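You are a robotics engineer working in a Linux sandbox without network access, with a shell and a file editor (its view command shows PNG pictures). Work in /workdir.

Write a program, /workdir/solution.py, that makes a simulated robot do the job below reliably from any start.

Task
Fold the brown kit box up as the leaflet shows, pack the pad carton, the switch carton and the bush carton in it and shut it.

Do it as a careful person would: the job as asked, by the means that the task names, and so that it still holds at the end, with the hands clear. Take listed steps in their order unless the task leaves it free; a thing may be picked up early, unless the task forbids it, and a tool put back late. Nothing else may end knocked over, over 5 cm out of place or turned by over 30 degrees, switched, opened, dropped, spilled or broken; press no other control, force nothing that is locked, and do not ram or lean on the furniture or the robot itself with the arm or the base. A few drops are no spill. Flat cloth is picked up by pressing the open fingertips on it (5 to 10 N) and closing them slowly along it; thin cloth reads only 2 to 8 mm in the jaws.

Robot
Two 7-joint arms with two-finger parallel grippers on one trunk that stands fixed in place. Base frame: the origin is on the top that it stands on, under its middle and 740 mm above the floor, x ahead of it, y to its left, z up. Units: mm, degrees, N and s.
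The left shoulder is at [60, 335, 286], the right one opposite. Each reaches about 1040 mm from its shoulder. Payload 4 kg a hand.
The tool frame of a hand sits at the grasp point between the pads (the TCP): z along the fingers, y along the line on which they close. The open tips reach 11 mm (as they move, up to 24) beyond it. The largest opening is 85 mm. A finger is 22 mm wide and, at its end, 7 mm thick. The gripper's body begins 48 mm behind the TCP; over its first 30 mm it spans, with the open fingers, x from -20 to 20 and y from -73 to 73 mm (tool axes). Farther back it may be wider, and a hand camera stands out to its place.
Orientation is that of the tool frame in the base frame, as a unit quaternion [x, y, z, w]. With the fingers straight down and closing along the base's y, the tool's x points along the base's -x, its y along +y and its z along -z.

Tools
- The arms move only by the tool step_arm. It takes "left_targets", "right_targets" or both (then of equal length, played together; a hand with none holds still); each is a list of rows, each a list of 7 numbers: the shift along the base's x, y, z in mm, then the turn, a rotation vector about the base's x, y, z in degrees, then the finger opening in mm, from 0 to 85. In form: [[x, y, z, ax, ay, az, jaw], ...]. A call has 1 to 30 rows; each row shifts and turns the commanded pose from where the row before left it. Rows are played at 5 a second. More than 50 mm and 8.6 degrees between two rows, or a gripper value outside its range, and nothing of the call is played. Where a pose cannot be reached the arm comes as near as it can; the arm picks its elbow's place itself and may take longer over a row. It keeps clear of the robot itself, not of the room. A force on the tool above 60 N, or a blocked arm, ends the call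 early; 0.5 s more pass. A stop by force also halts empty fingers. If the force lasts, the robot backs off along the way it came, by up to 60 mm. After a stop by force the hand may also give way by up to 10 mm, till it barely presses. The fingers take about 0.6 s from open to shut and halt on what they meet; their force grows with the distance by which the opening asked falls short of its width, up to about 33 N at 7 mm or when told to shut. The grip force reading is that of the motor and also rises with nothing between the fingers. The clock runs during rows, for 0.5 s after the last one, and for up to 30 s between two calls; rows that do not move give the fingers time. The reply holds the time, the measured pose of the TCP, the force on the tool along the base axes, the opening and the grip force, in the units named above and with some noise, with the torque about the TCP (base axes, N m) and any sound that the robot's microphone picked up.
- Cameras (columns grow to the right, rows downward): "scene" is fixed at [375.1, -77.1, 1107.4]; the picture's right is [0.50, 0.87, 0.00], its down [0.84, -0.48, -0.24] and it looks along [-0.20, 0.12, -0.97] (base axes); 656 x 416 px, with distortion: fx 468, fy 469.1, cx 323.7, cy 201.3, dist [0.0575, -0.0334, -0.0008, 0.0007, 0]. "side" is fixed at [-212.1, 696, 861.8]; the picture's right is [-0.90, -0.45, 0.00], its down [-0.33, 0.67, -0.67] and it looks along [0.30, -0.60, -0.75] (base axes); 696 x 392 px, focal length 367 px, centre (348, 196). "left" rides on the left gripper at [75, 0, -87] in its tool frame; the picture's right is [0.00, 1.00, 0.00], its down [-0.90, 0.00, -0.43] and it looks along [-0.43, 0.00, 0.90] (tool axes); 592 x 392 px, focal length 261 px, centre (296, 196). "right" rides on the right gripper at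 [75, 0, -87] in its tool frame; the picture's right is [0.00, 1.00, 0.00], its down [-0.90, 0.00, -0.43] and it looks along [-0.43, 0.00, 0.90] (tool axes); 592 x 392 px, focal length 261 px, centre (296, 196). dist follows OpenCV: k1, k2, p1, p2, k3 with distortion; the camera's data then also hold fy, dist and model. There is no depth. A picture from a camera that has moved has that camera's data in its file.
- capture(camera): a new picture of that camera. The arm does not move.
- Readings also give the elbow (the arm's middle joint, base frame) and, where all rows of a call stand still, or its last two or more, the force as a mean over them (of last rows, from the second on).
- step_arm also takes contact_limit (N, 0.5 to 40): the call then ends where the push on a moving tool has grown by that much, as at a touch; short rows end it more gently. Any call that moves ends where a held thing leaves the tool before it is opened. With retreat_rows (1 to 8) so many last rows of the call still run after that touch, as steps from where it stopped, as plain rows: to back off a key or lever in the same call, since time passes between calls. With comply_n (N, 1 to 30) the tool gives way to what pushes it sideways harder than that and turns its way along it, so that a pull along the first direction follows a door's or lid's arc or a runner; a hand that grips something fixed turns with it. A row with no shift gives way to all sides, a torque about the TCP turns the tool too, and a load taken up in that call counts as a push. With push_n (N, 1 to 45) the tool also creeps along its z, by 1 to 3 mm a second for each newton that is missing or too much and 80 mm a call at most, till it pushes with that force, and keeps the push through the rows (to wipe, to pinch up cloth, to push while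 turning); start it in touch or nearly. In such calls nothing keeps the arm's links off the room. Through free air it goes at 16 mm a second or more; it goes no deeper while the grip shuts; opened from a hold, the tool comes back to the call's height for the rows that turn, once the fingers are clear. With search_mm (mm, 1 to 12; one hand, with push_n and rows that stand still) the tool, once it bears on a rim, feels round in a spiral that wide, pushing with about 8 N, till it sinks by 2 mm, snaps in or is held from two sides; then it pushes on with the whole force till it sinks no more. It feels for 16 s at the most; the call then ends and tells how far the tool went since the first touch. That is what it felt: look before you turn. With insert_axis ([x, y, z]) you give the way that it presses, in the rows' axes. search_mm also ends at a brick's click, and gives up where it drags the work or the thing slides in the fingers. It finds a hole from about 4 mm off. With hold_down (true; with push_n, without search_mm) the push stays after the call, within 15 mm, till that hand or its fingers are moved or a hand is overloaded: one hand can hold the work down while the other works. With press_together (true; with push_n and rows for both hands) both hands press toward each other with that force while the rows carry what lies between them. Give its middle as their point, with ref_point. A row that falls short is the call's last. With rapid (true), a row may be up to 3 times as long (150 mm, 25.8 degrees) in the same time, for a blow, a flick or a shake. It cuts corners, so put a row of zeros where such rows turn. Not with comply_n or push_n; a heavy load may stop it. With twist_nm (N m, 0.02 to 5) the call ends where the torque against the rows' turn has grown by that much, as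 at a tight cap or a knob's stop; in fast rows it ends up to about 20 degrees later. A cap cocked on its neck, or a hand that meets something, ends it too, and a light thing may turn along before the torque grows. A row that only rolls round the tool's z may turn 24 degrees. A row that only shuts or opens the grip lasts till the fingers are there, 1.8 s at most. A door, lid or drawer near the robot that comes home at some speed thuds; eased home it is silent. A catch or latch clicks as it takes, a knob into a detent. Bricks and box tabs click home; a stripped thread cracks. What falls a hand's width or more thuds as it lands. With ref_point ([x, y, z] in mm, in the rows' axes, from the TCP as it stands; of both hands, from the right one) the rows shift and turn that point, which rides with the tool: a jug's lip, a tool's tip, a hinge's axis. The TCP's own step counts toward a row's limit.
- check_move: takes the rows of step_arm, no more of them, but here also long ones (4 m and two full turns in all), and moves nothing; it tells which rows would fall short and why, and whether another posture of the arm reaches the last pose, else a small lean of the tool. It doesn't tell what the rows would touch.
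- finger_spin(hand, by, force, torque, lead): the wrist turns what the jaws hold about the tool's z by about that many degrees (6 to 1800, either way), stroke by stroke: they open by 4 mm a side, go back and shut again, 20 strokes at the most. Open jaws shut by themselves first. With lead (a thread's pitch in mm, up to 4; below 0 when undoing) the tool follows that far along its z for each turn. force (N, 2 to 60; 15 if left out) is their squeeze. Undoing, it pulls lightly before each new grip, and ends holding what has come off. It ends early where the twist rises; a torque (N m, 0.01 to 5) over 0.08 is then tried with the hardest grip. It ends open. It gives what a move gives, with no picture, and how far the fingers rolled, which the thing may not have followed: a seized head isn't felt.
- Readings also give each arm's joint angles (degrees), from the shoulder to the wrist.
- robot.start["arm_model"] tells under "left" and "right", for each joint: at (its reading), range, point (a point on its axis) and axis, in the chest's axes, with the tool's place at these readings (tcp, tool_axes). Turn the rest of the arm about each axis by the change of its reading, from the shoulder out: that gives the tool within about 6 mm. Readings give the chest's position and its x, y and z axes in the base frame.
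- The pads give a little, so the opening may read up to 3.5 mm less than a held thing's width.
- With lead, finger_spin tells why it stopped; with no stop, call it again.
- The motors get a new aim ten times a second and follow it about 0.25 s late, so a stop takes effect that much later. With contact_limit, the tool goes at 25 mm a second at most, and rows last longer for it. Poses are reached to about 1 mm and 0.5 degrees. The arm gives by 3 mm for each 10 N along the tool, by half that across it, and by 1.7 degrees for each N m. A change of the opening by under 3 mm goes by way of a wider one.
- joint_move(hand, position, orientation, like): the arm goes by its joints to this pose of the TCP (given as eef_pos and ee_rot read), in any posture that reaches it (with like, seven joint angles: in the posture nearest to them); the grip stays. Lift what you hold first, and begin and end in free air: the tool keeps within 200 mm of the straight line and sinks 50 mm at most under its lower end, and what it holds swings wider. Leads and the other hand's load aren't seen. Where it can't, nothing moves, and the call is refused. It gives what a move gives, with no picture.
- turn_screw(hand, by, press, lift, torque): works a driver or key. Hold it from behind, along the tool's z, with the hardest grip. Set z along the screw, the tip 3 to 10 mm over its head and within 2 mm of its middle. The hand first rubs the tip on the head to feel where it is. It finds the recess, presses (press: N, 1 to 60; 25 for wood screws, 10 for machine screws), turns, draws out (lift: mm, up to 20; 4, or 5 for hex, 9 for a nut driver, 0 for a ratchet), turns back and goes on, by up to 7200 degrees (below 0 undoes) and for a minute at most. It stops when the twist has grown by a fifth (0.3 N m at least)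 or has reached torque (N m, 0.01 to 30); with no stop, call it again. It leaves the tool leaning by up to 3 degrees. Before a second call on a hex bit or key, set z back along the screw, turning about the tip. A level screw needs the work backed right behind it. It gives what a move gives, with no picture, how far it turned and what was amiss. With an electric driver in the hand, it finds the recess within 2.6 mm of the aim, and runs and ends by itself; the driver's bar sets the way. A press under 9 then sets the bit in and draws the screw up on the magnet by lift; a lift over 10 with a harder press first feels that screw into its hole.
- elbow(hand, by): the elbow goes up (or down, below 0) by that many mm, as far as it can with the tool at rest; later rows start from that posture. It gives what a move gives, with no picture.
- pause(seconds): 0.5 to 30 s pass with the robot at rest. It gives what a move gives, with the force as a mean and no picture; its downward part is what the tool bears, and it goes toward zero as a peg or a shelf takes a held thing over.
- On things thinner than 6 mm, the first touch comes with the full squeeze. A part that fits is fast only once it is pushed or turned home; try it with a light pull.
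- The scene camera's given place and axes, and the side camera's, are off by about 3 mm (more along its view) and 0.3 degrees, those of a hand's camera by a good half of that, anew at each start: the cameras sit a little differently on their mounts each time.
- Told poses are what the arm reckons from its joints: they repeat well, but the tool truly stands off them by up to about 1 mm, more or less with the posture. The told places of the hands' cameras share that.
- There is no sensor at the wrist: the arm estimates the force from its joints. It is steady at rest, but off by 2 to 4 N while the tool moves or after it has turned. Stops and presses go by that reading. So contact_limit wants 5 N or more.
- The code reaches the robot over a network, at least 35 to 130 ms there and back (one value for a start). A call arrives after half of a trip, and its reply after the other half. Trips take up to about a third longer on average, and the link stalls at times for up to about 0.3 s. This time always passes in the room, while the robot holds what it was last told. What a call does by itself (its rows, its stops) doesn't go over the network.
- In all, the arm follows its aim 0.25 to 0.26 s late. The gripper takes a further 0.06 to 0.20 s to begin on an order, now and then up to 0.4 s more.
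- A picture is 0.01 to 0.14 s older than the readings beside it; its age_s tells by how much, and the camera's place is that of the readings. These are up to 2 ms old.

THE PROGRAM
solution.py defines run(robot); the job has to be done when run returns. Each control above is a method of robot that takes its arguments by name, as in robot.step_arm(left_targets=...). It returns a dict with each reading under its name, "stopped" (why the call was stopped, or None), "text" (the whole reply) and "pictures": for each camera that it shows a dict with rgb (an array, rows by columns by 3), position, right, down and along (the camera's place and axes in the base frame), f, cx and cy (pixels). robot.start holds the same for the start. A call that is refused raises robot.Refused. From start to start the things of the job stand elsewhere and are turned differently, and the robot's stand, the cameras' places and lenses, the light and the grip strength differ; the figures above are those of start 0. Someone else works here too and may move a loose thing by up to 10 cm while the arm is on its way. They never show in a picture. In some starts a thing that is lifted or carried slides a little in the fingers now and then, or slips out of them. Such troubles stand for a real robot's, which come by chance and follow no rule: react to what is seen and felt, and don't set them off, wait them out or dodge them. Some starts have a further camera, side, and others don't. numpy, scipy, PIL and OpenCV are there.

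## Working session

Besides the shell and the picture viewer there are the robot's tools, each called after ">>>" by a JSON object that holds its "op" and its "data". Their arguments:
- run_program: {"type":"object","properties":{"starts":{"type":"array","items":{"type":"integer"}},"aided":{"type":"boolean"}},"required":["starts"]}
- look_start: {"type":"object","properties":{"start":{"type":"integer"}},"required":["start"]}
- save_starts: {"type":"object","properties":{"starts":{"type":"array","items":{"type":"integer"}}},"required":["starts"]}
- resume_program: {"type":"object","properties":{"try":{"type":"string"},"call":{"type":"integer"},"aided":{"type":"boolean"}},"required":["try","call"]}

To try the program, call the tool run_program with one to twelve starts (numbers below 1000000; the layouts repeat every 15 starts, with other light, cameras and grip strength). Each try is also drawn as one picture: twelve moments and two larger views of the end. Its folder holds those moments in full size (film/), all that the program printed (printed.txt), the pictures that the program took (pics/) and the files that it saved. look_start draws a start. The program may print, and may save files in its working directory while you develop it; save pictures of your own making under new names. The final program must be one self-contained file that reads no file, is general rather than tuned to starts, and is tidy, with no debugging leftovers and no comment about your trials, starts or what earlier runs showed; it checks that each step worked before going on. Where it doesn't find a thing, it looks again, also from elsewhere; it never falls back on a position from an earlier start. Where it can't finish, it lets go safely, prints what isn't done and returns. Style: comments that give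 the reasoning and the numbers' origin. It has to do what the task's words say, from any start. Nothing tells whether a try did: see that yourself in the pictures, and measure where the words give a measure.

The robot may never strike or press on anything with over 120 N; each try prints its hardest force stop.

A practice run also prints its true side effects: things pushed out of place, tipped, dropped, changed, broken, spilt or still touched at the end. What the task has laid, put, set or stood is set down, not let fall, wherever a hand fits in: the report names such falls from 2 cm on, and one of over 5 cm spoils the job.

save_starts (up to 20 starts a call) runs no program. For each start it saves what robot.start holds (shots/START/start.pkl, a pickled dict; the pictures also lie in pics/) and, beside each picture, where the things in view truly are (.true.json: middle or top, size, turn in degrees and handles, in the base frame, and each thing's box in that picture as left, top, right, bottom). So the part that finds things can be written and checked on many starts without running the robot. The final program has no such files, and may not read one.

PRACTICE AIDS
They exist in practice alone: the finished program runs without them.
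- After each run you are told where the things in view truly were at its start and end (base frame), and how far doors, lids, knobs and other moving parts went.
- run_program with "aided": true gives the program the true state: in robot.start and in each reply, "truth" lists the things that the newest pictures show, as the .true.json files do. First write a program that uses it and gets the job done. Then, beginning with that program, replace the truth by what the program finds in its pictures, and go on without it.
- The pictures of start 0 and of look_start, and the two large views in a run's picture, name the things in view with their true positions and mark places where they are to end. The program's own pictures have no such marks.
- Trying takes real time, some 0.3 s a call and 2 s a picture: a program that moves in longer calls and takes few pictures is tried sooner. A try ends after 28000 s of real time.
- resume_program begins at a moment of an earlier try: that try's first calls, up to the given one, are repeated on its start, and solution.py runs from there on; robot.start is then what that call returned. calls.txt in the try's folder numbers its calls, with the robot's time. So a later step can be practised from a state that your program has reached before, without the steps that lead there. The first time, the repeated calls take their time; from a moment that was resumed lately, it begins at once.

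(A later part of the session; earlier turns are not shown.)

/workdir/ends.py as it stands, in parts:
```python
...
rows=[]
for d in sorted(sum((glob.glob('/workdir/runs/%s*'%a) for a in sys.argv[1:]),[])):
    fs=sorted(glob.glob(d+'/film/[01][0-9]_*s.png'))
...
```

View /workdir/tmp/a.jpg

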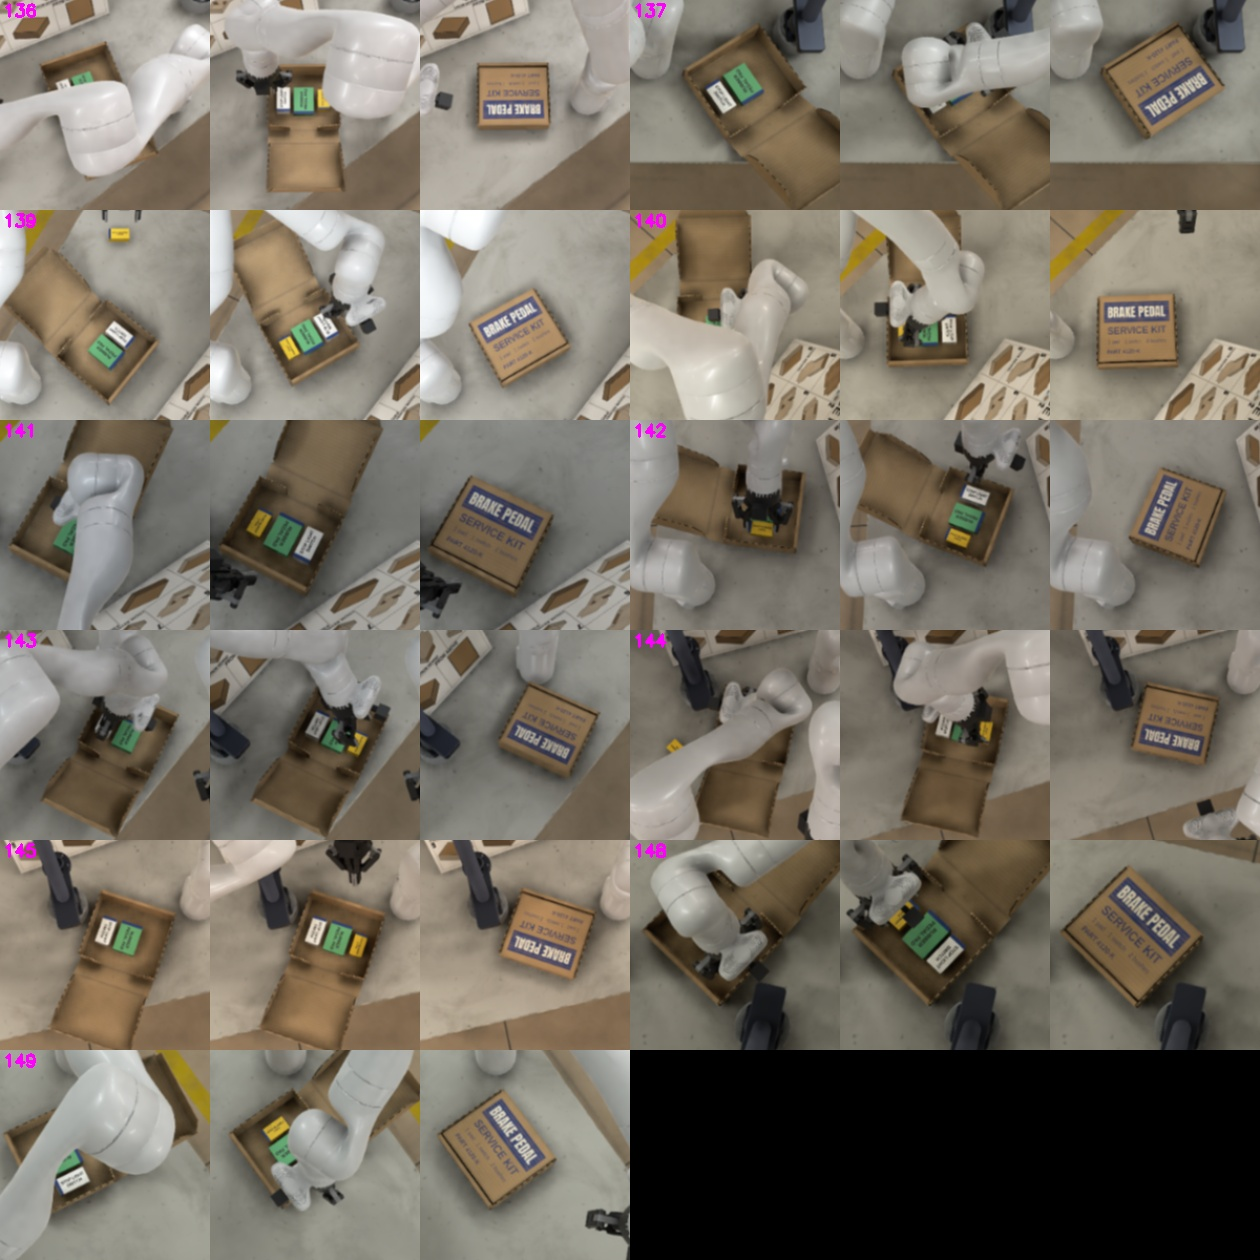

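```bash
cd /workdir && cat > packed.py <<'E'
# for each try: the last scene picture in which yellow, green are both close together (the packed row)
import sys,glob,cv2,numpy as np
ims=[]
for d in sorted(sum((glob.glob('/workdir/runs/%s*'%a) for a in sys.argv[1:]),[])):
    fs=sorted(glob.glob(d+'/pics/*_scene.png'),key=lambda f:int(f.split('/')[-1].split('_')[0]))[-12:]
    best=None
    for f in fs:
        im=cv2.imread(f); b,g,r=[im[...,k].astype(int) for k in range(3)]
        gr=cv2.blur(((g>r+18)&(g>b+10)).astype(np.float32),(61,61))
        ye=cv2.blur(((r>2.6*b+10)&(g>2.1*b+10)&(g>.66*r)&(r>70)).astype(np.float32),(61,61))
        s=gr*ye; y,x=np.unravel_index(s.argmax(),s.shape)
        if best is None or s.max()>.8*best[0]: best=(max(s.max(),best[0] if best else 0),f,x,y)
    _,f,x,y=best
    c=cv2.resize(cv2.getRectSubPix(cv2.imread(f),(170,170),(float(x),float(y))),(210,210))
    cv2.putText(c,d.split('start')[-1]+' #'+f.split('/')[-1].split('_')[0],(3,16),0,.5,(255,0,255),2); ims.append(c)
while len(ims)%6: ims.append(0*ims[0])
cv2.imwrite('/workdir/tmp/b.jpg',np.vstack([np.hstack(ims[k:k+6]) for k in range(0,len(ims),6)]))
E
./py packed.py 059; sed -n 700,1130p solution.py
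```

```text
        return self.at(*face, 1 if angle < 184 else -1, along)

    def astride(self, out, up, twist):
        """Open fingers at the front wall: the lower one's flank holds the inner wall in, and a
        twist brings the upper one over the wall's top."""
        point = self.crease.point(out, up - 92 * abs(sin(self.lean)), 18 * np.sign(self.lean))
        axes = rz(twist * np.sign(self.lean)).T @ self.axes
        return tip_at(point, axes, 85, 49.5 * self.low, 11 * self.flip)


class Sweeper:
    """Shut fingers that swing an ear round. They push far from its crease and close to the
    side's, which would otherwise be the one to yield."""

    def __init__(self, crease, axes):
        self.crease, self.axes = crease, axes
        self.hull = np.array([[x, y * way, z] for x in (-11, 11) for way in (-1, 1)
                              for y, z in ((7, 0), (13, -8), (13, -30))]) @ axes.T

    def at(self, angle, gap=0.0):
        """Towards 90 degrees the fingers rise and draw in. Their friction then lifts the ear's
        tip over the floor's slot, in which it would catch."""
        c = self.crease
        radius = np.interp(angle, (0, 20, 100, 150), (50, 54, 34, 42))
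        height = np.interp(angle, (45, 105, 150), (19, 27, 22))
        height += 15 * norm(self.axes[:2, 2])  # the fingers' links stay above the walls
        return self.against(c.point(0, 0, height * np.sign(c.axis[2])) + radius * c.ray(angle),
                            c.ray(angle + 90), gap)

    def against(self, touch, ahead, gap):
        return tip_at(touch - ((self.hull @ ahead).max() + CARD / 2 + gap) * ahead, self.axes, 0)

    def nudge(self):
        """Round the corner and against the side, which the ear's fold has pushed outward."""
        c = self.crease
        return [self.against(c.point(out, 0, 36 * np.sign(c.axis[2])), c.up, gap)
                for out, gap in ((40, 18), (-25, 18), (-25, -4), (-25, 12))]


class LidHand:
    """The hand behind the lid, whose fingers close along the box. Spots are (out, up) from the
    back wall's crease; the hand stands at 90 degrees when upright, less when leaning back."""

    def __init__(self, lean, flip):
        self.crease, self.lean, self.flip = Crease("back wall", {}), lean, flip

    def at(self, spot, stand, jaw, ahead):
        """The line of the tips' plane that lies so far ahead of its middle, at a spot."""
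        z = -cos(self.lean) * self.crease.ray(stand) - sin(self.lean) * self.crease.axis
        axes = facing(z, self.flip * np.cross(self.crease.ray(stand + 90), z))
        lowest = -11 * np.sign(round(axes[2, 0], 3))
        return tip_at(self.crease.point(*spot), axes, jaw, self.flip * ahead, lowest)

    def round_flap(self, angle, jaw, up=0):
        """Round the flap with the lid at an angle. Open fingers stay higher, clear of the bench;
        on the way up, the hand draws the flap straight again."""
        stand = np.interp(angle, (30, 96), (60, 96))
        return self.at(link(216.5, angle) + link(13 + jaw / 6, stand) + link(up, 72), stand, jaw, 0)

    def behind(self, angle, gap=0):
        return self.at(link(216, angle) - link(22, 80) + (gap + 3, 0), 60, 0, 7)

    def on_lid(self, lid, distance, jaw=0):
        spot = link(52.9, 90) + link(distance, 90 + lid) + link(CARD / 2, lid)
        return self.at(spot, 60, jaw, jaw / 2 + 7 * (lid < 60))

    def swing(self, start):
        return [self.behind(a) for a in np.linspace(start, 92, 5)] + [
            self.on_lid(lid, distance) for lid, distance in ((15, 135), (30, 120))]


def pressing(spot, azimuth, tilt, flip):
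    """Shut fingers that press on a spot with an edge of their tips, leaning to an azimuth."""
    away = rz(azimuth) @ X
    return tip_at(spot, facing(-cos(tilt) * Z - sin(tilt) * away, -flip * away), 0, 0, -11 * flip)


def _holds(xs, ys, z=CARD, tilts=((25, 1), (25, -1), (42, 1)), approach=lambda y: 75 * Z):
    return [[shifted(pose, approach(y)), pose] for x in xs for y in ys for azimuth in range(0, 360, 30)
            for tilt, flip in tilts for pose in [pressing((x, y, z), azimuth, tilt, flip)]]


LID_HANDS = [LidHand(lean, flip) for lean in (0, 12, -12, 24, -24) for flip in (1, -1)]
# The front hand leans so far back that the flap's edge swings past it.
TUCKERS = [Pusher(Crease("front wall", {}), 0, lean, flip, stand - abs(lean) / 6)
           for lean in (0, 15, -15, 30, -30) for stand, flip in ((61, 1), (53, -1), (48, 1), (45, -1))]
# The holding hand's paths, each from free air to its place.
HOLDS = {"floor": _holds((-40, 0, 40), (-30, 50)),
         # along the chord on which a spot of the raised lid comes down
         "lid": _holds((-25, 0, 25), (180, 220), approach=lambda y: (0.67 * (y - 87) + 32) * rx(20) @ Z),
         "middle": _holds((0, -15, 15), (55,)),  # in line with a pull, which so can't turn the box
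         "steep": _holds((-25, 0, 25), (-18, 0), tilts=((25, 1), (14, 1), (14, -1))),  # clear of the upright lid
         "rim": _holds((-50, 0, 50), (-83,), 56),
         "front": [[way.at(20, 110), way.at(2, 36), way.at(50, 36), way.at(-14, 75)] for way in TUCKERS]}
HOLD_STACKS = {panel: stacked(paths) for panel, paths in HOLDS.items()}


class Job:
    """A piece of work on some panels for one hand, while the other holds the box: the ways to do
    it, and each one's main poses (box frame) beside the states that the card then is in."""

    def __init__(self, hold, ways, outline, states, panels):
        self.hold, self.ways, self.paths = hold, ways, [outline(way) for way in ways]
        self.stack, self.card = stacked(self.paths), card_dots(*states)
        self.raised = self.card[self.card[:, 2] > 8]
        rest = [card_dots(state, without=panels) for state in states]
        self.merit = np.array([min(map(hand_gap, path, rest)) for path in self.paths]) / 5
        before = card_dots(rocked(states[0], False), above=8)
        self.hold_merit = np.array([
            1 if hold == "front" else min(hand_gap(path[0], before) - 20, hand_gap(path[1], self.raised) - 8) / 12
            for path in HOLDS.get(hold, ())])


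def pushers(crease, alongs, leans=(0, 15, -15, 30, -30)):
    return [Pusher(crease, along, lean, flip) for lean in leans for along in alongs for flip in (1, -1)]


def bent(angles, name, angle):
    """The state with one crease at an angle. A side's ears meet the flat card at 135 degrees,
    and are bent back from there on."""
    ears = {name.replace("side", end + " ear"): -2.8 * (angle - 135) for end in ("front", "back")}
    return {**angles, **(ears if "side" in name and angle > 135 else {}), name: angle}


def fold_job(angles, name, top):
    """A panel is pushed up from its free edge and over to the angle top; its parent is held."""
    length, bends = PANELS[name].length, np.minimum((45, 90, 125, top), top)
    angles = rocked(angles, PANELS[name].parent == "lid")
    alongs = (0, 18, -18) if "wing" in name else (0, 30, -30)
    return Job(PANELS[name].parent, pushers(Crease(name, angles), alongs), lambda way: [
        way.at(length + 10, 85), way.at(length + 10, 0),
        *(way.against((0, 0), angle, length) for angle in bends)],
        [bent(angles, name, angle) for angle in (0, 20, *bends)], [name])


def ear_job(angles, name, top):
    """With more than 11 degrees of tilt, the fingers' links would bear on the side's top edge."""
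    ways = [Sweeper(Crease(name, angles), about(rz(azimuth) @ X, tilt) @ facing(-Z, rz(roll) @ X))
            for tilt, azimuth in [(0, 0)] + [(11, a) for a in range(0, 360, 45)]
            for roll in (0, 90, 180, 270)]
    ways = [way for way in ways if way.axes[:, 2] @ way.crease.ray(100) > -0.06]  # the tips lead
    now, front = angles[name], "front" in name
    return Job("floor", ways, lambda way: [
        shifted(way.at(now, 14), 65 * Z), way.at(now, 14), *map(way.at, (20, 60, 110, top)),
        *way.nudge()[1:3] * front],
        [bent(angles, name, angle) for angle in (now, now, 20, 60, 110, top, 85, 85)], [name])


# Front wall, wall top and inner wall (degrees) and the tips' inset, on the way over. The inner
# crease is folded first and goes soft. Then the wall top stays steep and carries the tabs clear
# over the floor; folded first itself, it would jam them on the floor short of their slots.
FRONT = ("front wall", "wall top", "inner wall")
ROLL = ((0, 4, 11, 16), (0, 12, 22, 15), (0, 20, 34, 13), (0, 20, 60, 13), (0, 20, 88, 16),
        (10, 22, 80, 14), (30, 25, 78, 12), (55, 25, 78, 9), (80, 25, 78, 4), (90, 30, 80, 21),
        (90, 45, 85, 16))


def roll_path(way):
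    end = 18 * np.sign(way.lean)
    return [way.against(link(53.1, a) + link(6.8, a + b), a + b + c, 51.1, inset, along=end)
            for a, b, c, inset in ROLL]


def roll_job(angles, name, top):
    """The fingers push at a tab (53 mm off the middle) or between the two. They lean by about 27
    degrees, so that once they are opened one is inside the wall and the other on top of it."""
    ways = pushers(Crease(name, angles), (53, -53, 0), (27, -27, 22, -22, 31, -31))
    states = [(0, 0, 0), ROLL[0], *ROLL[2::2], (top, top, top)]
    return Job("middle", ways, lambda way: [
        way.at(124, 85), way.at(124, 0), *roll_path(way)[2::2], way.astride(-7, 56, 12)],
        [{**angles, **dict(zip(FRONT, state))} for state in states],
        FRONT + ("left front ear", "right front ear"))


LID = ("back wall", "lid", "flap", "left wing", "right wing")


def raise_job(angles, name, top):
    return Job("steep", LID_HANDS, lambda way: [
        way.round_flap(0, 64, 70), way.round_flap(0, 64), way.round_flap(30, 0), way.round_flap(60, 0),
        way.round_flap(top, 0), way.round_flap(42, 50, 45)],
        [bent(angles, name, angle) for angle in (0, 0, 30, 60, top - 2, 42)], LID)


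def rock_job(angles, name, top):
    """Shut fingers go round the back crease and take the raised front wall along. The box's
    halves nearly balance, so it goes over gently."""
    spots = [Crease(name, angles).point(*link(158, a)) for a in (88, 68, 48, 28)]
    ways = [(azimuth, tilt, flip) for tilt in (8, 25, 40) for azimuth in range(0, 360, 30) for flip in (1, -1)]
    return Job(None, ways, lambda way: [pressing(spot, *way) for spot in spots],
               [rocked(angles, onto_lid) for onto_lid in (True, True, False, False)], [])


def carry_job(angles):
    """Pinches on the sides that stand upright, with the fingers still open."""
    grips = [tip_at(crease.point(0, 26 + abs(lean) / 4, along), axes, CARD)._replace(jaw=30)
             for lean in (0, 12, -12, 24, -24) for along in (0, 35, -35) for flip in (1, -1)
             for crease in [Crease(s + " side", angles) for s in HANDS if angles.get(s + " side", 0) > 75]
             for axes in [facing(-cos(lean) * crease.up - sin(lean) * crease.axis, flip * crease.axis)]]
    return grips and Job(None, grips, lambda grip: [shifted(grip, 65 * Z), grip], [angles] * 2, [])


def pack_job(angles, name, top):
    """That a hand reaches down into the box, closing across the pad carton and along the other
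    two, beside which the fingers have no room."""
    ways = [rz(turn + 90 * (name == "pad")) @ ry(tilt) @ facing(-Z, X) for tilt in (0, 11, -11) for turn in (0, 180)]
    return Job(None, ways, lambda axes: [tip_at((SLOTS[name], 3, z), axes, 70) for z in (110, 7)],
               [angles] * 2, [])


def lid_slope(angles):
    """The direction of the lid's far edge from the foot of the back wall, up to the upright."""
    return min(angles["back wall"] + 0.75 * angles.get("lid", 0), 88)


def shut_job(angles, name, top):
    return Job("front", LID_HANDS, lambda way: [
        shifted(way.behind(lid_slope(angles), 30), 80 * Z), way.behind(lid_slope(angles), 30),
        way.behind(65), way.behind(92), way.on_lid(45, 100), way.on_lid(top, 76, 85)],
        [angles, angles, {**angles, "back wall": 65}]
        + [{**angles, "back wall": 90, name: angle} for angle in (5, 45, top)], LID)


# The leaflet's steps; those of a stage can be taken in either order. top is how far the crease
# is bent, result what is left of that: held for some seconds, a crease keeps 58 % of its bend.
# - The sides end upright, or their ears would stand too high for the inner wall to pass.
# - The front ears end a little short of square, so that the front wall closes them.
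# - The wings end leaning inward and so find their way between the sides by themselves.
# - The flap ends far short of square: it springs against the front wall and keeps the lid shut.
# - Flat card can't be gripped, so the flap is turned up a little as a handle for the back wall.
# - Wings and flap can only be creased with the bench behind the lid. The hand that presses the
#   lid down rocks the box onto it; afterwards it is rocked back.
# - The back wall only stays upright once the wings hook behind the back ears.
Step = namedtuple("Step", "name job top result")
SET_TIME = 4.5  # seconds; a longer hold adds nothing
SLOTS = {"pad": -2, "switch": 55, "bush": -57}  # a row across the box, with equal gaps of 11 mm
HANDLE = Step("flap", fold_job, 60, {"flap": 33})
STAGES = [
    [Step(s + " side", fold_job, 155, {s + " side": 89, s + " front ear": -30, s + " back ear": -30})
     for s in HANDS],
    [Step(s + " front ear", ear_job, 152, {s + " front ear": 84}) for s in HANDS],
    [Step("front wall", roll_job, 90, dict.fromkeys(FRONT + ("left front ear", "right front ear"), 90))],
    [Step(s + " back ear", ear_job, 155, {s + " back ear": 89}) for s in HANDS],
    [HANDLE],
    [Step("back wall", raise_job, 96, {"back wall": 39, "flap": 16})],
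    [Step(s + " wing", fold_job, 165, {s + " wing": 96}) for s in HANDS],
    [Step("flap", fold_job, 108, {"flap": 62})],
    [Step("floor", rock_job, 0, {"floor": 0, "back wall": 35})],
    *([Step(name, pack_job, 0, {})] for name in SLOTS),
    [Step("lid", shut_job, 90, {"back wall": 89, "lid": 91, "flap": 88})]]


# ---------------------------------------------------------------- planning

Plan = namedtuple("Plan", "merit hand way q hold hold_q")


def plans(room, job, place, now=None, enough=1.0, cache=None):
    """Ways to share a job out between the arms with the box at a place, the best first.
    Of equally good ones, those that move the joints least from where they are now are liked."""
    def effort(hand, q):
        return 0 * q[..., 0] if now is None else swing(q, now[hand]) / 700

    found, cache = [], {} if cache is None else cache
    for hand in HANDS:
        other = OTHER[hand]
        work = room.options(hand, place.pose(job.stack))
        work = work._replace(merit=np.minimum(work.merit, job.merit[work.path]))
        if not (work.merit > 0).any():
            continue
        if job.hold is None:
            found.append((work.merit.max(), Plan(work.merit.max(), hand, *[None] * 4)))
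            continue
        if (other, job.hold) not in cache:
            holds = room.options(other, place.pose(HOLD_STACKS[job.hold]))
            backed = (room.inside(place.to_base(HOLD_STACKS[job.hold].p[1, holds.path])) - 15) / 25
            holds = holds._replace(merit=np.minimum(holds.merit, backed))
            cache[other, job.hold] = holds, arm_balls(other, holds.q[-1], 0.0)
        holds, hold_balls = cache[other, job.hold]
        hold_merit = np.minimum(holds.merit, job.hold_merit[holds.path])
        cost = effort(hand, work.q[0]) + 0.15 * work.path / len(job.ways)
        best = 0.0
        for k in np.argsort(cost - work.merit)[:12]:
            usable = np.nonzero(hold_merit > max(best - 0.2, 0))[0]
            if not len(usable) or work.merit[k] < best - 0.2 or (now is None and best >= enough):
                break
            balls = arm_balls(hand, work.q[:, k], job.stack.jaw[:, work.path[k]])
            radii = np.r_[RADII + 10, np.tile(RADII, len(balls) - 1)]  # joint_move wants more room at the first pose
            gap = (to_balls(hold_balls[usable], balls.reshape(-1, 3), radii) - RADII).min(1)
            merit = np.minimum(np.minimum(hold_merit[usable], work.merit[k]), (gap - 8) / 34)
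            liking = merit - cost[k] - effort(other, holds.q[1, usable])
            i = usable[liking.argmax()]
            best = max(best, merit[liking.argmax()])
            found.append((liking.max(), Plan(merit[liking.argmax()], hand, work.path[k], work.q[0, k],
                                             holds.path[i], holds.q[0, i])))
        if now is None and best >= enough:
            break
    return [plan for _, plan in sorted(found, key=lambda f: -f[0]) if plan.merit > 0]


def footing(room, place):
    """How well the bench bears the box's middle strip, on which the hands press and over which
    its weight lies."""
    return room.inside(place.to_base(oblong(120, 280))).min()


def suits(room, job, place, cache, moved=True):
    """The merit of a place for a job. Where the box already lies, a near thing will do."""
    card, gap = (job.card, 6) if moved else (job.raised, -3)
    if footing(room, place) < gap - (6 if job.hold in (None, "front") else 20):
        return 0.0
    if job.hold == "front" and room.inside(place.to_base(PANELS["floor"].outline)).min() < gap:
        return 0.0  # the shut box is left wholly on the bench
    if room.gaps(place.to_base(card)).min() < gap:
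        return 0.0
    return max([plan.merit for plan in plans(room, job, place, enough=0.6, cache=cache)], default=0.0)


def shift_between(a, b):
    """How far the box's corners go from one place to the other."""
    return np.hypot(b.x - a.x, b.y - a.y) + 2.2 * abs(wrap(b.yaw - a.yaw))


class Routes:
    """The shortest ways by which the box can slide from where it lies to all other places,
    turned if there are grips on it. Flat card may lie under the robot's feet, and is soon drawn
    out from there."""

    def __init__(self, room, angles, start, grips):
        def hindrance(places):
            """The least gap round the card and a hand on it, and a toll for card under the feet."""
            points = lay(dots, places)
            fixed, stand = room.gaps(points, stand=False), to_stand(points)
            gap = np.where(dots[:, 2] > 8, np.minimum(fixed, stand), fixed).min(1)
            if grips:
                hands = np.min([room.gaps(lay(grips.stack.p[1, :12], places) + z * Z) for z in (70, 150)], 0)
                gap = np.minimum(gap, hands.max(1) - 60)
            return gap, 1 + (stand < 0).sum(1) / 10

        dots = card_dots(angles)[::4]
        yaws = start.yaw - room.bench.yaw + np.arange(0, 360, 10 if grips else 360)
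        places = np.vstack([start, room.places(20, yaws)])
        leeway = norm(self.corner(places) - self.corner(start)) / 4  # none is asked of the start
        borne = room.inside(lay(oblong(120, 280), places)).min(1)
        kept = (borne >= np.minimum(-30, borne[0] + leeway - 3)) & (norm(places[:, :2]) < 850)
        places, leeway = places[kept], leeway[kept]
        gap, toll = np.hstack([hindrance(part) for part in np.array_split(places, len(places) // 500 + 1)])
        kept = gap >= np.minimum(14, gap[0] + leeway - 3)
        self.places, toll = places[kept], toll[kept]
        self.tree = cKDTree(self.corner(self.places))
        steps = self.tree.sparse_distance_matrix(self.tree, 38, output_type="coo_matrix")
        self.cost, self.before = dijkstra(steps.multiply(toll).tocsr(), indices=0, return_predecessors=True)

    @staticmethod
    def corner(places):
        """Places as points whose distances tell how far the box's corners move."""
        x, y, yaw = np.transpose(places)
        return np.stack([x, y, 130 * cos(yaw), 130 * sin(yaw)], -1)

    def length(self, goal):
        off, k = self.tree.query(self.corner(goal))
        return self.cost[k] if off < 25 else np.inf

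    def to(self, goal):
        """The places after the start up to a goal."""
        route, k = [goal], self.before[self.tree.query(self.corner(goal))[1]]
        while k > 0:
            route.append(Place(*self.places[k]))
            k = self.before[k]
        return route[::2][::-1]


def good_place(room, stages, routes, turning, toll):
    """The place for the box where most of the coming jobs can be done without moving it again.
    A sample of the bench is tried, the denser the nearer, and then the best ones' neighbours."""
    def worth(place):
        count, sure, cache = 0.0, 1.0, {}
        for jobs in stages:
            merits = sorted((suits(room, job, place, cache) for job in jobs), reverse=True)
            effort.extend(merits)
            for ease in ramp(np.array(merits), 0.1, 0.6) ** 0.5:
                sure *= 0.75 + 0.25 * ease if count else ease ** 2  # a nudge may mend one lack
                count += sure * ease
            if sure < 0.45:
                break
        return count - routes.length(place) / 130 - toll(place) if count > 0.2 else -np.inf

    tried, effort = {}, []
    order = routes.cost * np.random.default_rng(0).random(len(routes.cost)) ** 0.4
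    for k in np.argsort(order)[:np.isfinite(order).sum()]:
        tried[Place(*routes.places[k])] = worth(Place(*routes.places[k]))
        if np.count_nonzero(effort) > 250:
            break
    for step in (20, 14, 8):
        for best in sorted(tried, key=tried.get)[-2:]:
            for move in np.vstack([np.eye(3), -np.eye(3)]) * [step, step, 0.4 * step * turning]:
                place = Place(*(best + move).round(3))
                tried[place] = tried[place] if place in tried else worth(place)
    if not np.isfinite(max(tried.values())):
        raise Trouble("there is no place where the arms reach the box")
    return max(tried, key=tried.get)


CUBE = grid(np.linspace(-0.5, 0.5, 9), np.linspace(-0.5, 0.5, 7), [-0.5, 0, 0.5])


class Carton(namedtuple("Carton", "p R size")):
    """A carton: its middle, its axes as columns, and its length, width and height along them."""

    @property
    def half(self):
        """How far it extends above and below its middle."""
        return np.abs(self.R[2]) @ self.size / 2

    @property
    def flat(self):
        return self.p[2] < self.size[2] / 2 + CARD + 0.1

    @property
    def place(self):
        return Place(*self.p[:2], atan2(-self.R[0, 1], self.R[1, 1]))

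    @property
    def dots(self):
        return CUBE * self.size @ self.R.T + self.p

    def at(self, place, z=0.0, roll=0):
        """The carton lying at a place, flat or rolled onto its side."""
        lying = self._replace(R=rx(roll))
        return place.pose(lying._replace(p=(z + lying.half) * Z))
```

View /workdir/tmp/b.jpg

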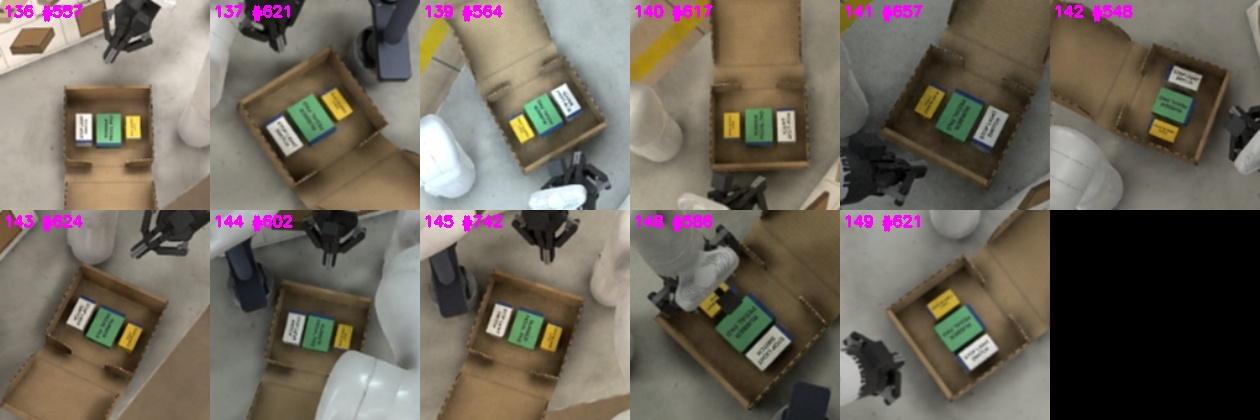

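```bash
cd /workdir && grep -n "^# -----\|^class \|^def run" solution.py | tail -22; sed -n '/^class Hands/,$p' solution.py | head -420
```

```text
108:class Place(namedtuple("Place", "x y yaw")):
182:# ---------------------------------------------------------------- the arms
354:class Room:
479:class Arms:
566:# ---------------------------------------------------------------- the box
652:class Crease:
669:# ---------------------------------------------------------------- the folds
677:class Pusher:
710:class Sweeper:
739:class LidHand:
797:class Job:
952:# ---------------------------------------------------------------- planning
1023:class Routes:
1106:class Carton(namedtuple("Carton", "p R size")):
1246:# ---------------------------------------------------------------- seeing
1261:class View:
1563:class Cameras:
1709:class Eyes(Arms):
1971:# ---------------------------------------------------------------- the handwork
1973:class Hands(Eyes):
2265:class Packer(Hands):
2509:def run(robot):
class Hands(Eyes):
    """Brings the hands to their work, and the work to the hands. Poses are in the box frame."""

    def go(self, hand, path, **options):
        """Play a path, once the model shows that the arm stays clear of everything along it."""
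        path = [self.box.pose(pose) for pose in path]
        trace = self.room.rehearse(hand, self.joints(hand), [self.told[hand]] + path)[0]
        gaps = self.room.clearance(hand, trace, np.full(len(trace), path[-1].jaw), [self.balls(OTHER[hand])], -60)
        if gaps.min() < min(0, gaps[0] - 2):
            raise Unreachable("the %s arm would touch something" % hand)
        if not self.play(hand, path, **options):
            raise Trouble("the %s hand was stopped" % hand)

    def give(self, hand, force):
        """How far beyond a pose the hand must be told to go to push with a force there."""
        turn = rz(self.box.yaw)
        return turn.T @ compliance(hand, self.joints(hand)) @ turn @ force

    def here(self, hand):
        """A hand's pose, with the TCP where it is measured rather than where it was told to go."""
        told = self.told[hand]
        return Pose(self.box.from_base(self.measured(hand).p), rz(-self.box.yaw) @ told.R, told.jaw)

    def insist(self, hand, pose):
        """Make up for what the arm has given way at a pose. Returns that shift."""
        short = pose.p - self.here(hand).p
        short *= min(1, 8 / max(norm(short), 1e-6))
        self.go(hand, [shifted(pose, short)])
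        return short

    def still_there(self, place):
        if not self.spot_box() or shift_between(place, self.box) > 25:
            raise Trouble("the box isn't where it was")

    def engage(self, job, newtons=32):
        """Set one hand to hold the box (32 N hold it against some 20 N) and bring the other
        to the start of a job."""
        place, best = self.box, None
        for plan in plans(self.room, job, place, {hand: self.joints(hand) for hand in HANDS})[:12]:
            hand, other, hold = plan.hand, OTHER[plan.hand], HOLDS[job.hold][plan.hold]
            holder, merit = self.room.rehearse(other, plan.hold_q, [place.pose(pose) for pose in hold])
            merit = min(merit, self.room.rehearse(
                hand, plan.q, [place.pose(pose) for pose in job.paths[plan.way]],
                [(arm_balls(other, holder[-1], 0.0), RADII)])[1])
            if merit > (best[0] if best else 0):
                best = merit, plan, holder
            if merit > 0.7 * plan.merit:
                break
        if best is None:
            raise Unreachable("the arms can't reach the work")
        _, plan, holder = best
        hand, other, hold = plan.hand, OTHER[plan.hand], HOLDS[job.hold][plan.hold]
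        self.withdraw(hand)
        holding = other, job.hold, plan.hold, newtons
        if self.holding != holding or np.abs(holder[-1] - self.joints(other)).max() > 20:
            self.withdraw(other)
            self.make_way(hand, holder[[0, -1]])
            self.travel(other, place.pose(hold[0]), plan.hold_q, self.things())
            self.still_there(place)
            if job.hold != "front":
                give = self.give(other, -newtons * Z)  # an arm far off its aim counts as blocked
                self.go(other, [shifted(hold[1], 3 * Z)], mm=20)
                self.holding = holding
                self.angles = rocked(self.angles, job.hold == "lid")
                self.go(other, [shifted(hold[1], give * min(1, 27 / norm(give)) - Z)], mm=7, rest=1)
        self.travel(hand, self.box.pose(job.paths[plan.way][0]), plan.q, self.things())
        self.still_there(self.box)
        return hand, job.ways[plan.way], plan.hold

    def arrange(self, stages, elsewhere):
        """Have the box lie where a step of the first of some stages can be done, with no carton
        in the way. Returns that step."""
        for _ in range(6):
            self.see_box()
            jobs, angles = [], dict(self.angles)
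            for stage in stages:
                jobs.append([step.job(angles, step.name, step.top) for step in stage])
                for step in stage:
                    angles.update(step.result)
            merits = [suits(self.room, job, self.box, {}, moved=False) for job in jobs[0]]
            k = int(np.argmax(merits))
            if merits[k] > 0.12 and not elsewhere:
                low = hand_balls(*jobs[0][k].stack)[..., 9:11, :].reshape(-1, 3)
                if jobs[0][k].hold:
                    self.clear_away(self.box.to_base(low[low[:, 2] < 45]), 22, [self.box])
                return stages[0][k]
            self.move_box(jobs, elsewhere)
            elsewhere = False
        raise Trouble("the box doesn't get to where the arms reach it")

    def move_box(self, jobs, elsewhere):
        """Slide the box to a better place: by a side if one stands up, else by friction."""
        grips, dots = carry_job(self.angles), card_dots(self.angles)[::2]

        def toll(place):
            return (0.3 * len(self.in_the_way(place.to_base(dots), 35)) + ramp(footing(self.room, place), 45, -15)
                    + 20 * (elsewhere and shift_between(self.box, place) < 30)
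                    + 20 * bool(grips and suits(self.room, grips, place, {}, moved=False) < 0.35))

        routes = Routes(self.room, self.angles, self.box, grips)
        goal = good_place(self.room, jobs if grips else jobs[:1], routes, bool(grips), toll)
        for hand in HANDS:
            self.withdraw(hand)
        for _ in range(5):
            route = routes.to(goal)
            self.clear_away(np.vstack([place.to_base(dots) for place in route]), 20, route)
            self.carry(route, grips) if grips else self.drag(route)
            if shift_between(self.box, goal) < 10:
                return
            routes = Routes(self.room, self.angles, self.box, grips)
            if np.isinf(routes.length(goal)):
                return

    def reach_along(self, route, poses):
        """Bring a hand over one of some poses with which it can go far along the box's route."""
        place = self.box
        for count in sorted({len(route), len(route) * 2 // 3 + 1, len(route) // 3 + 1, 1})[::-1]:
            part = route[:count]
            paths = [[place.pose(shifted(pose, 65 * Z))] + [p.pose(pose) for p in [place] + part]
                     for pose in poses]
            try:
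                hand, k = self.alone(paths)
            except Unreachable:
                continue
            self.still_there(place)
            return hand, poses[k], part
        raise Trouble("no arm reaches the box to move it")

    def carry(self, route, grips):
        """Slide the box along a route, gripped by a side."""
        hand, grip, route = self.reach_along(route, [grips.ways[k] for k in np.nonzero(grips.merit > 0.7)[0]])
        self.go(hand, [grip], mm=20)
        self.go(hand, [grip._replace(jaw=0)], jaw=85, rest=3)
        start = self.measured(hand)
        if self.holds(hand, CARD):
            self.play(hand, [place.pose(grip._replace(jaw=0)) for place in route], mm=14, laden=True)
            end = self.measured(hand)
            yaw = self.box.yaw + turn_between(start.R, end.R)[2]
            self.set_box(Place(*(end.p - rz(yaw) @ grip.p)[:2], wrap(yaw)))
        self.let_go(hand, grip.jaw)
        self.see_box()

    def drag(self, route):
        """Slide the flat blank along a route under shut fingers, which grip card better than the
        bench does. They press with 8 N near y = 65, where its weight is centred."""
        presses = [pressing((0, y, CARD), azimuth, tilt, flip) for y in (65, 40, 90, 10)
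                   for tilt, flip in ((20, 1), (20, -1), (40, 1)) for azimuth in range(0, 360, 30)]
        hand, press, route = self.reach_along(route, presses)
        press = shifted(press, self.give(hand, -8 * Z) - Z)
        self.go(hand, [shifted(press, 10 * Z), press], mm=15)
        self.play(hand, [place.pose(press) for place in route], mm=8)
        self.withdraw(hand)
        self.set_box(route[-1])
        self.see_box()

    def in_the_way(self, points, gap):
        """The loose cartons that lie near some points or on the card."""
        return [name for name, carton in self.cartons.items() if not self.is_packed(name) and (
            carton.p[2] > carton.size[2] / 2 + 1 or cdist(carton.dots[:, :2], points[:, :2]).min(initial=gap) < gap)]

    def dots_around(self, name):
        """Dots on the box and on all cartons but one."""
        return np.vstack([self.box.to_base(card_dots(self.angles))]
                         + [carton.dots for other, carton in self.cartons.items() if other != name])

    def clear_away(self, points, gap, places):
        """Put the cartons aside that lie near some points, clear of the box at some places."""
        self.see_cartons()
        for _ in range(6):
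            near = self.in_the_way(points, gap)
            for name in near:
                try:
                    self.put_aside(name, places)
                    break
                except Unreachable:  # one of the others may hem it in
                    if name == near[-1]:
                        self.draw_clear(name)
            if not near:
                return

    def free_spots(self, name, places):
        """Spots for a carton that are clear of the box at some places, the handiest first."""
        carton = self.cartons[name]
        radius = np.hypot(*carton.size[:2]) / 2
        spread = card_dots(rocked(self.angles, False), rocked(self.angles, self.angles.get("flap", 0) < 50))[::3]
        needed = np.vstack([place.to_base(spread) for place in [self.box] + places])
        spots = self.room.places(25, [0]) * [1, 1, 0]
        reaches = np.array([norm((spots - SHOULDER * MIRROR[hand])[:, :2]) for hand in HANDS]).min(0)
        slack = np.min([self.room.inside(spots) - radius - 10, self.room.gaps(spots + 70 * Z) - 80,
                        cdist(spots[:, :2], needed[:, :2]).min(1) - radius - 40,
                        cdist(spots[:, :2], self.dots_around(name)[:, :2]).min(1) - radius - 28,
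                        reaches - 200, 680 - reaches], 0)
        home = places[-1].to_base(0 * Z)
        free = self.room.gaps(np.linspace(spots, home, 12) + 70 * Z).min(0)
        cost = (norm(spots - carton.p) + 2 * norm(spots - home)
                - 8 * np.minimum(slack, 30) - 4 * np.minimum(free, 100))
        chosen = []
        for spot in spots[slack > 0][np.argsort(cost[slack > 0])]:
            if all(norm(spot - other) > 60 for other in chosen):
                chosen.append(spot)
        return chosen[:20]

    def put_aside(self, name, places, onward=None):
        """Move a carton to a free spot; with an onward goal, to one from where it can go on."""
        carton, dots = self.cartons[name], self.dots_around(name)
        for spot in self.free_spots(name, places):
            goals = [carton.at(Place(*spot[:2], carton.place.yaw + turn)) for turn in (0, 45, -45, 90)]
            if onward:
                goals = [goal for goal in goals
                         if best_arm(self.room, carton_paths(self.room, goal, [onward], dots)[0], self.home)]
            if len(goals) > 2:  # such a spot will still do if the carton ends a little off
                with contextlib.suppress(Unreachable):
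                    return self.move_carton(name, goals)
        raise Unreachable("there is no spot for the %s carton" % name)

    def draw_clear(self, name):
        """Draw a carton by its top away from what hems it in or props it up."""
        start = self.box.from_base(self.cartons[name].p)
        paths = drag_paths(self.room, self.cartons[name], self.dots_around(name))
        if paths and self.in_box(name) and self.angles.get("wall top", 0) > 80:  # the box would slide along
            local = [list(map(self.box.local, path)) for path in paths]
            hand, path, _ = self.engage(Job("rim", local, list, [self.angles] * 3, []), 15)
            _, press, end = map(self.box.pose, path)
        else:
            hand, k = self.alone(paths)
            _, press, end = paths[k]
        self.play(hand, [shifted(press, 18 * Z)], mm=20)
        self.play(hand, [shifted(press, -15 * Z)], contact_limit=6)
        touch = self.measured(hand)._replace(jaw=0)
        touch = shifted(touch, compliance(hand, self.joints(hand)) @ (-4 * Z))
        self.play(hand, [touch, shifted(touch, end.p - press.p)], contact_limit=15)
        self.hands_off()
        self.find_fallen(name, end.p)
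        if norm(self.box.from_base(self.cartons[name].p) - start) < 4:
            raise Trouble("the %s carton doesn't budge" % name)

    def move_carton(self, name, goals):
        """Pick a carton up and set it down at one of some goals."""
        seen, box = self.cartons[name], self.box
        paths, ends = carton_paths(self.room, seen, goals, self.dots_around(name))
        hand, k = self.alone(paths)
        (over, at, *way, to), goal = paths[k], ends[k]
        self.spot_box()
        self.see_carton(name)
        now = self.cartons[name]
        turn = wrap(2 * (now.place.yaw - seen.place.yaw)) / 2
        if abs(turn) > 10 or norm(now.p - seen.p) > 15 or shift_between(box, self.box) > 15:
            raise Trouble("the %s carton or the box isn't where it was" % name)
        at = now.place._replace(yaw=turn).pose(shifted(at, -seen.p * [1, 1, 0]))
        self.play(hand, [raised(at, 36)._replace(jaw=over.jaw)], mm=20)
        if not self.play(hand, [at._replace(jaw=over.jaw)], contact_limit=8):
            self.withdraw(hand)
            self.find_fallen(name, at.p)
            if norm(self.cartons[name].p - now.p) < 6:
                self.draw_clear(name)
            raise Trouble("the fingers don't get down beside the %s carton" % name)
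        width = at.jaw
        at, to, *way = (pose._replace(jaw=width - 10) for pose in (at, to, *way))  # the full squeeze takes 7 mm
        self.play(hand, [at], jaw=85, rest=3)
        arrived = self.holds(hand, width) and self.deliver(
            hand, [shifted(at, 10 * Z)] + way, to, box if goal.p[2] > goal.half + 1 else None)
        if not arrived and self.is_laden(hand) and norm(self.told[hand].p - at.p) > 3:
            last = np.argmin([norm(pose.p - self.told[hand].p) for pose in way])
            self.deliver(hand, way[last::-1], at)
        self.resync(hand)
        self.let_go(hand, max(width, self.measured(hand).jaw) + 7)
        if not arrived:
            self.dropped.add(name)
            self.find_fallen(name, self.told[hand].p)
            raise Trouble("the %s carton didn't get to its place" % name)
        self.cartons[name] = goal
        self.dropped.discard(name)
        self.see_carton(name) if seen.flat else self.find_fallen(name, goal.p)

    def deliver(self, hand, way, end, box=None):
        """Take a held carton along a way and down till it stands. True if that is at the end pose,
        which may have been planned inside the box at some place."""
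        low = [shifted(end, 32 * Z)] if box else []  # no pause high up, but just over the other cartons
        if not self.play(hand, way + low, mm=25, degrees=8, laden=True):
            return False
        if box and self.spot_box():  # only now is it seen from close by
            if shift_between(box, self.box) > 25:
                return False
            end = end._replace(p=self.box.to_base(box.from_base(end.p)))
        for limit in (6, 8):  # the force reading's own swings can end a first go
            above = self.told[hand].p[2] - end.p[2]
            if above > 7 and self.is_laden(hand):
                self.play(hand, [shifted(end, above * Z), shifted(end, -3 * Z)], laden=True, contact_limit=limit)
        # It may have slid down in the fingers; in the box it may also stand on another carton.
        return self.is_laden(hand) and self.measured(hand).p[2] < end.p[2] + (16 if box else 25)


class Packer(Hands):
    """The leaflet's steps."""

    def lift_edge(self, hand, way, name, length):
        """Raise a flat panel by friction: the fingers stand on the bench, press on its edge
        towards the crease with 14 N, and carry the edge along its arc against the crease's
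        200 N mm. Returns once the edge stays clear of the bench."""
        crease = way.crease
        for newtons in (14, 14, 17, 17):
            if self.angles.get(name, 0) > 9:
                return
            self.go(hand, [way.at(length + 8, 4)], mm=25)
            bias = self.force(hand)
            self.go(hand, [way.at(length + 8, -3.5), way.at(length - 2, -3.5)], mm=5)
            for _ in range(3):
                give = self.give(hand, -newtons * crease.out - 2 * Z) - crease.out
                self.go(hand, [shifted(self.here(hand), give)], rest=1)
                if (self.force(hand) - bias) @ rz(self.box.yaw) @ crease.out > 0.8 * newtons:
                    break
            hinge = shifted(self.here(hand), -(length + 1) * crease.out)
            self.go(hand, [shifted(hinge, length * crease.ray(a) + self.give(
                hand, 200 / length * crease.ray(a + 90) - newtons * crease.ray(a)))
                for a in np.linspace(0, 50, 7)[1:]], mm=30)
            self.go(hand, [way.at(length + 14, 45), way.at(length + 14, 60)], mm=15)
            self.gauge(name, 20, sweep(name, 0, 40))
        if self.angles[name] <= 9:
            raise Trouble("the %s doesn't come up from the bench" % name)

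    def fold(self, step):
        """Crease a side, a wing or the flap, and follow it back so that it doesn't snap."""
        name, length, rest = step.name, PANELS[step.name].length, step.result[step.name]
        job = fold_job(self.angles, name, step.top)
        if self.angles.get("back wall"):  # the lid is going to come down
            self.clear_away(self.box.to_base(job.card), 8, [self.box])
        hand, way, _ = self.engage(job)
        self.lift_edge(hand, way, name, length)
        start = min(self.angles[name], 20)
        self.go(hand, [way.at(length + 12, 40), way.against((0, 0), start, length, gap=12)], mm=20)
        over = [way.against((0, 0), a, length) for a in np.linspace(start, step.top, 15)]
        self.go(hand, over, mm=15)
        self.insist(hand, over[-1])
        self.wait(SET_TIME)
        self.angles.update(step.result)
        self.go(hand, [way.against((0, 0), a, length, gap=5) for a in np.linspace(step.top, rest - 8, 8)[1:]], mm=20)
        self.withdraw(hand)
        self.check(step)

    def fold_ear(self, step):
        name, now = step.name, self.angles[step.name]
        hand, way, _ = self.engage(ear_job(self.angles, name, step.top), 22)
        self.go(hand, [way.at(now, 14)], mm=20)
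        self.go(hand, [way.at(a) for a in np.linspace(now, step.top, 12)], mm=20)
        self.wait(SET_TIME)
        self.angles.update(step.result)
        self.go(hand, [way.at(a) for a in (120, 100, 75, 60)] + way.nudge() * ("front" in name), mm=18)
        self.withdraw(hand)
        self.check(step)

    def check(self, step):
        """The later steps cope with a crease that is up to 9 degrees short."""
        rest = step.result[step.name]
        self.inspect(step.name, rest, rest - 9, sweep(step.name, -40 * ("ear" in step.name), rest + 20))

    def roll_over(self, step):
        """Raise the front wall and roll its inner half over the ears."""
        hand, way, _ = self.engage(roll_job(self.angles, step.name, step.top))
        path, end = roll_path(way), 18 * np.sign(way.lean)
        if self.angles.get("front wall", 0) < 20:
            edge = Pusher(Crease("wall top", {}), way.along, way.lean, way.flip)
            self.lift_edge(hand, edge, "inner wall", 60.9 if way.along else 57.9)  # on a tab, or between them
            self.go(hand, [way.at(124, 4, along=end)], mm=20)
        else:
            self.go(hand, [way.at(85, 85, along=end), way.at(85, 45, along=end)], mm=20)
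            path = path[6:]
        self.angles.update(zip(FRONT, (50, 25, 75)))  # where it springs back to unless it latches
        bias = self.force(hand)
        self.go(hand, path, mm=9)
        self.latch(hand, way, bias)
        self.angles.update(step.result)

    def latch(self, hand, way, bias):
        """The tabs are over their slots only while the inner wall lies flat against the ears.
        The lower finger draws it there with 12 N, twice what the creases take and well short
        of what drags the box, and the upper finger presses the wall top down."""
        def draw(pose_at, newtons):
            nonlocal pull
            for _ in range(4):
                self.go(hand, [pose_at(pull)], mm=5, rest=2)
                short = newtons + (self.force(hand) - bias) @ rz(self.box.yaw) @ out
                if abs(short) < 2:
                    break
                pull = min(pull + np.clip(short * soft, -4, 4), 12)

        end, out, clicks = 18 * np.sign(way.lean), way.crease.out, self.clicks
        soft = self.give(hand, out) @ out + 0.2  # mm a newton, the fingers' give included
        pull = 12 * soft - 7.5
        self.go(hand, [way.at(-17, 28, -1, end), way.at(-7, 22, -1, end), way.at(pull - 2, 15, -1, end)], mm=5)
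        draw(lambda pull: way.at(pull, 8, -1, end), 13)
        self.go(hand, [way.at(pull, 64 - 92 * abs(sin(way.lean)), -1, end), way.astride(pull, 64, 0)], mm=6, jaw=10)
        for newtons in (11, 14, 17):
            draw(lambda pull: way.astride(pull, 64, 13), newtons)
            press = shifted(way.astride(pull + 1.5, 53, 13), self.give(hand, -(23 + newtons) * Z))
            self.go(hand, [way.astride(pull, 58, 13), press], mm=4, rest=2)
            if self.clicks > clicks:  # that comes at 80 degrees; 42 N press the wall top square
                self.angles.update(dict.fromkeys(FRONT, 90))
                more = np.clip(42 - self.force(hand)[2] + bias[2], 0, 16)
                self.play(hand, [self.box.pose(shifted(press, self.give(hand, -more * Z)))], mm=3, rest=4)
                break
        self.go(hand, [way.astride(-8, 66, 13), way.astride(-20, 72, 0)])
        self.withdraw(hand)
        if self.clicks == clicks:
            raise Trouble("the tabs haven't clicked home")

    def raise_back(self, step):
        """The lid is carried up by its flap. That holds it straight, so that the back wall's
        crease is the one to yield; it then stays the softer of the two."""
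        hand, way, _ = self.engage(raise_job(self.angles, step.name, step.top), 20)
        start = self.angles.get("back wall", 0)
        self.go(hand, [way.round_flap(start, 64, 70), way.round_flap(start, 64)], mm=20)
        self.go(hand, [way.round_flap(start, 0)], rest=2)
        self.go(hand, [way.round_flap(a, 0) for a in np.linspace(start, step.top, 17)], mm=25)
        self.wait(SET_TIME)
        self.go(hand, [way.round_flap(a, 0) for a in np.linspace(step.top, 42, 10)], mm=30)
        self.go(hand, [way.round_flap(42, 50)], rest=2)
        self.go(hand, [way.round_flap(42, 50, 45)], mm=20)
        self.angles.update(step.result)
        try:
            self.inspect("back wall", 39, 28, sweep("back wall", 0, 70))
```

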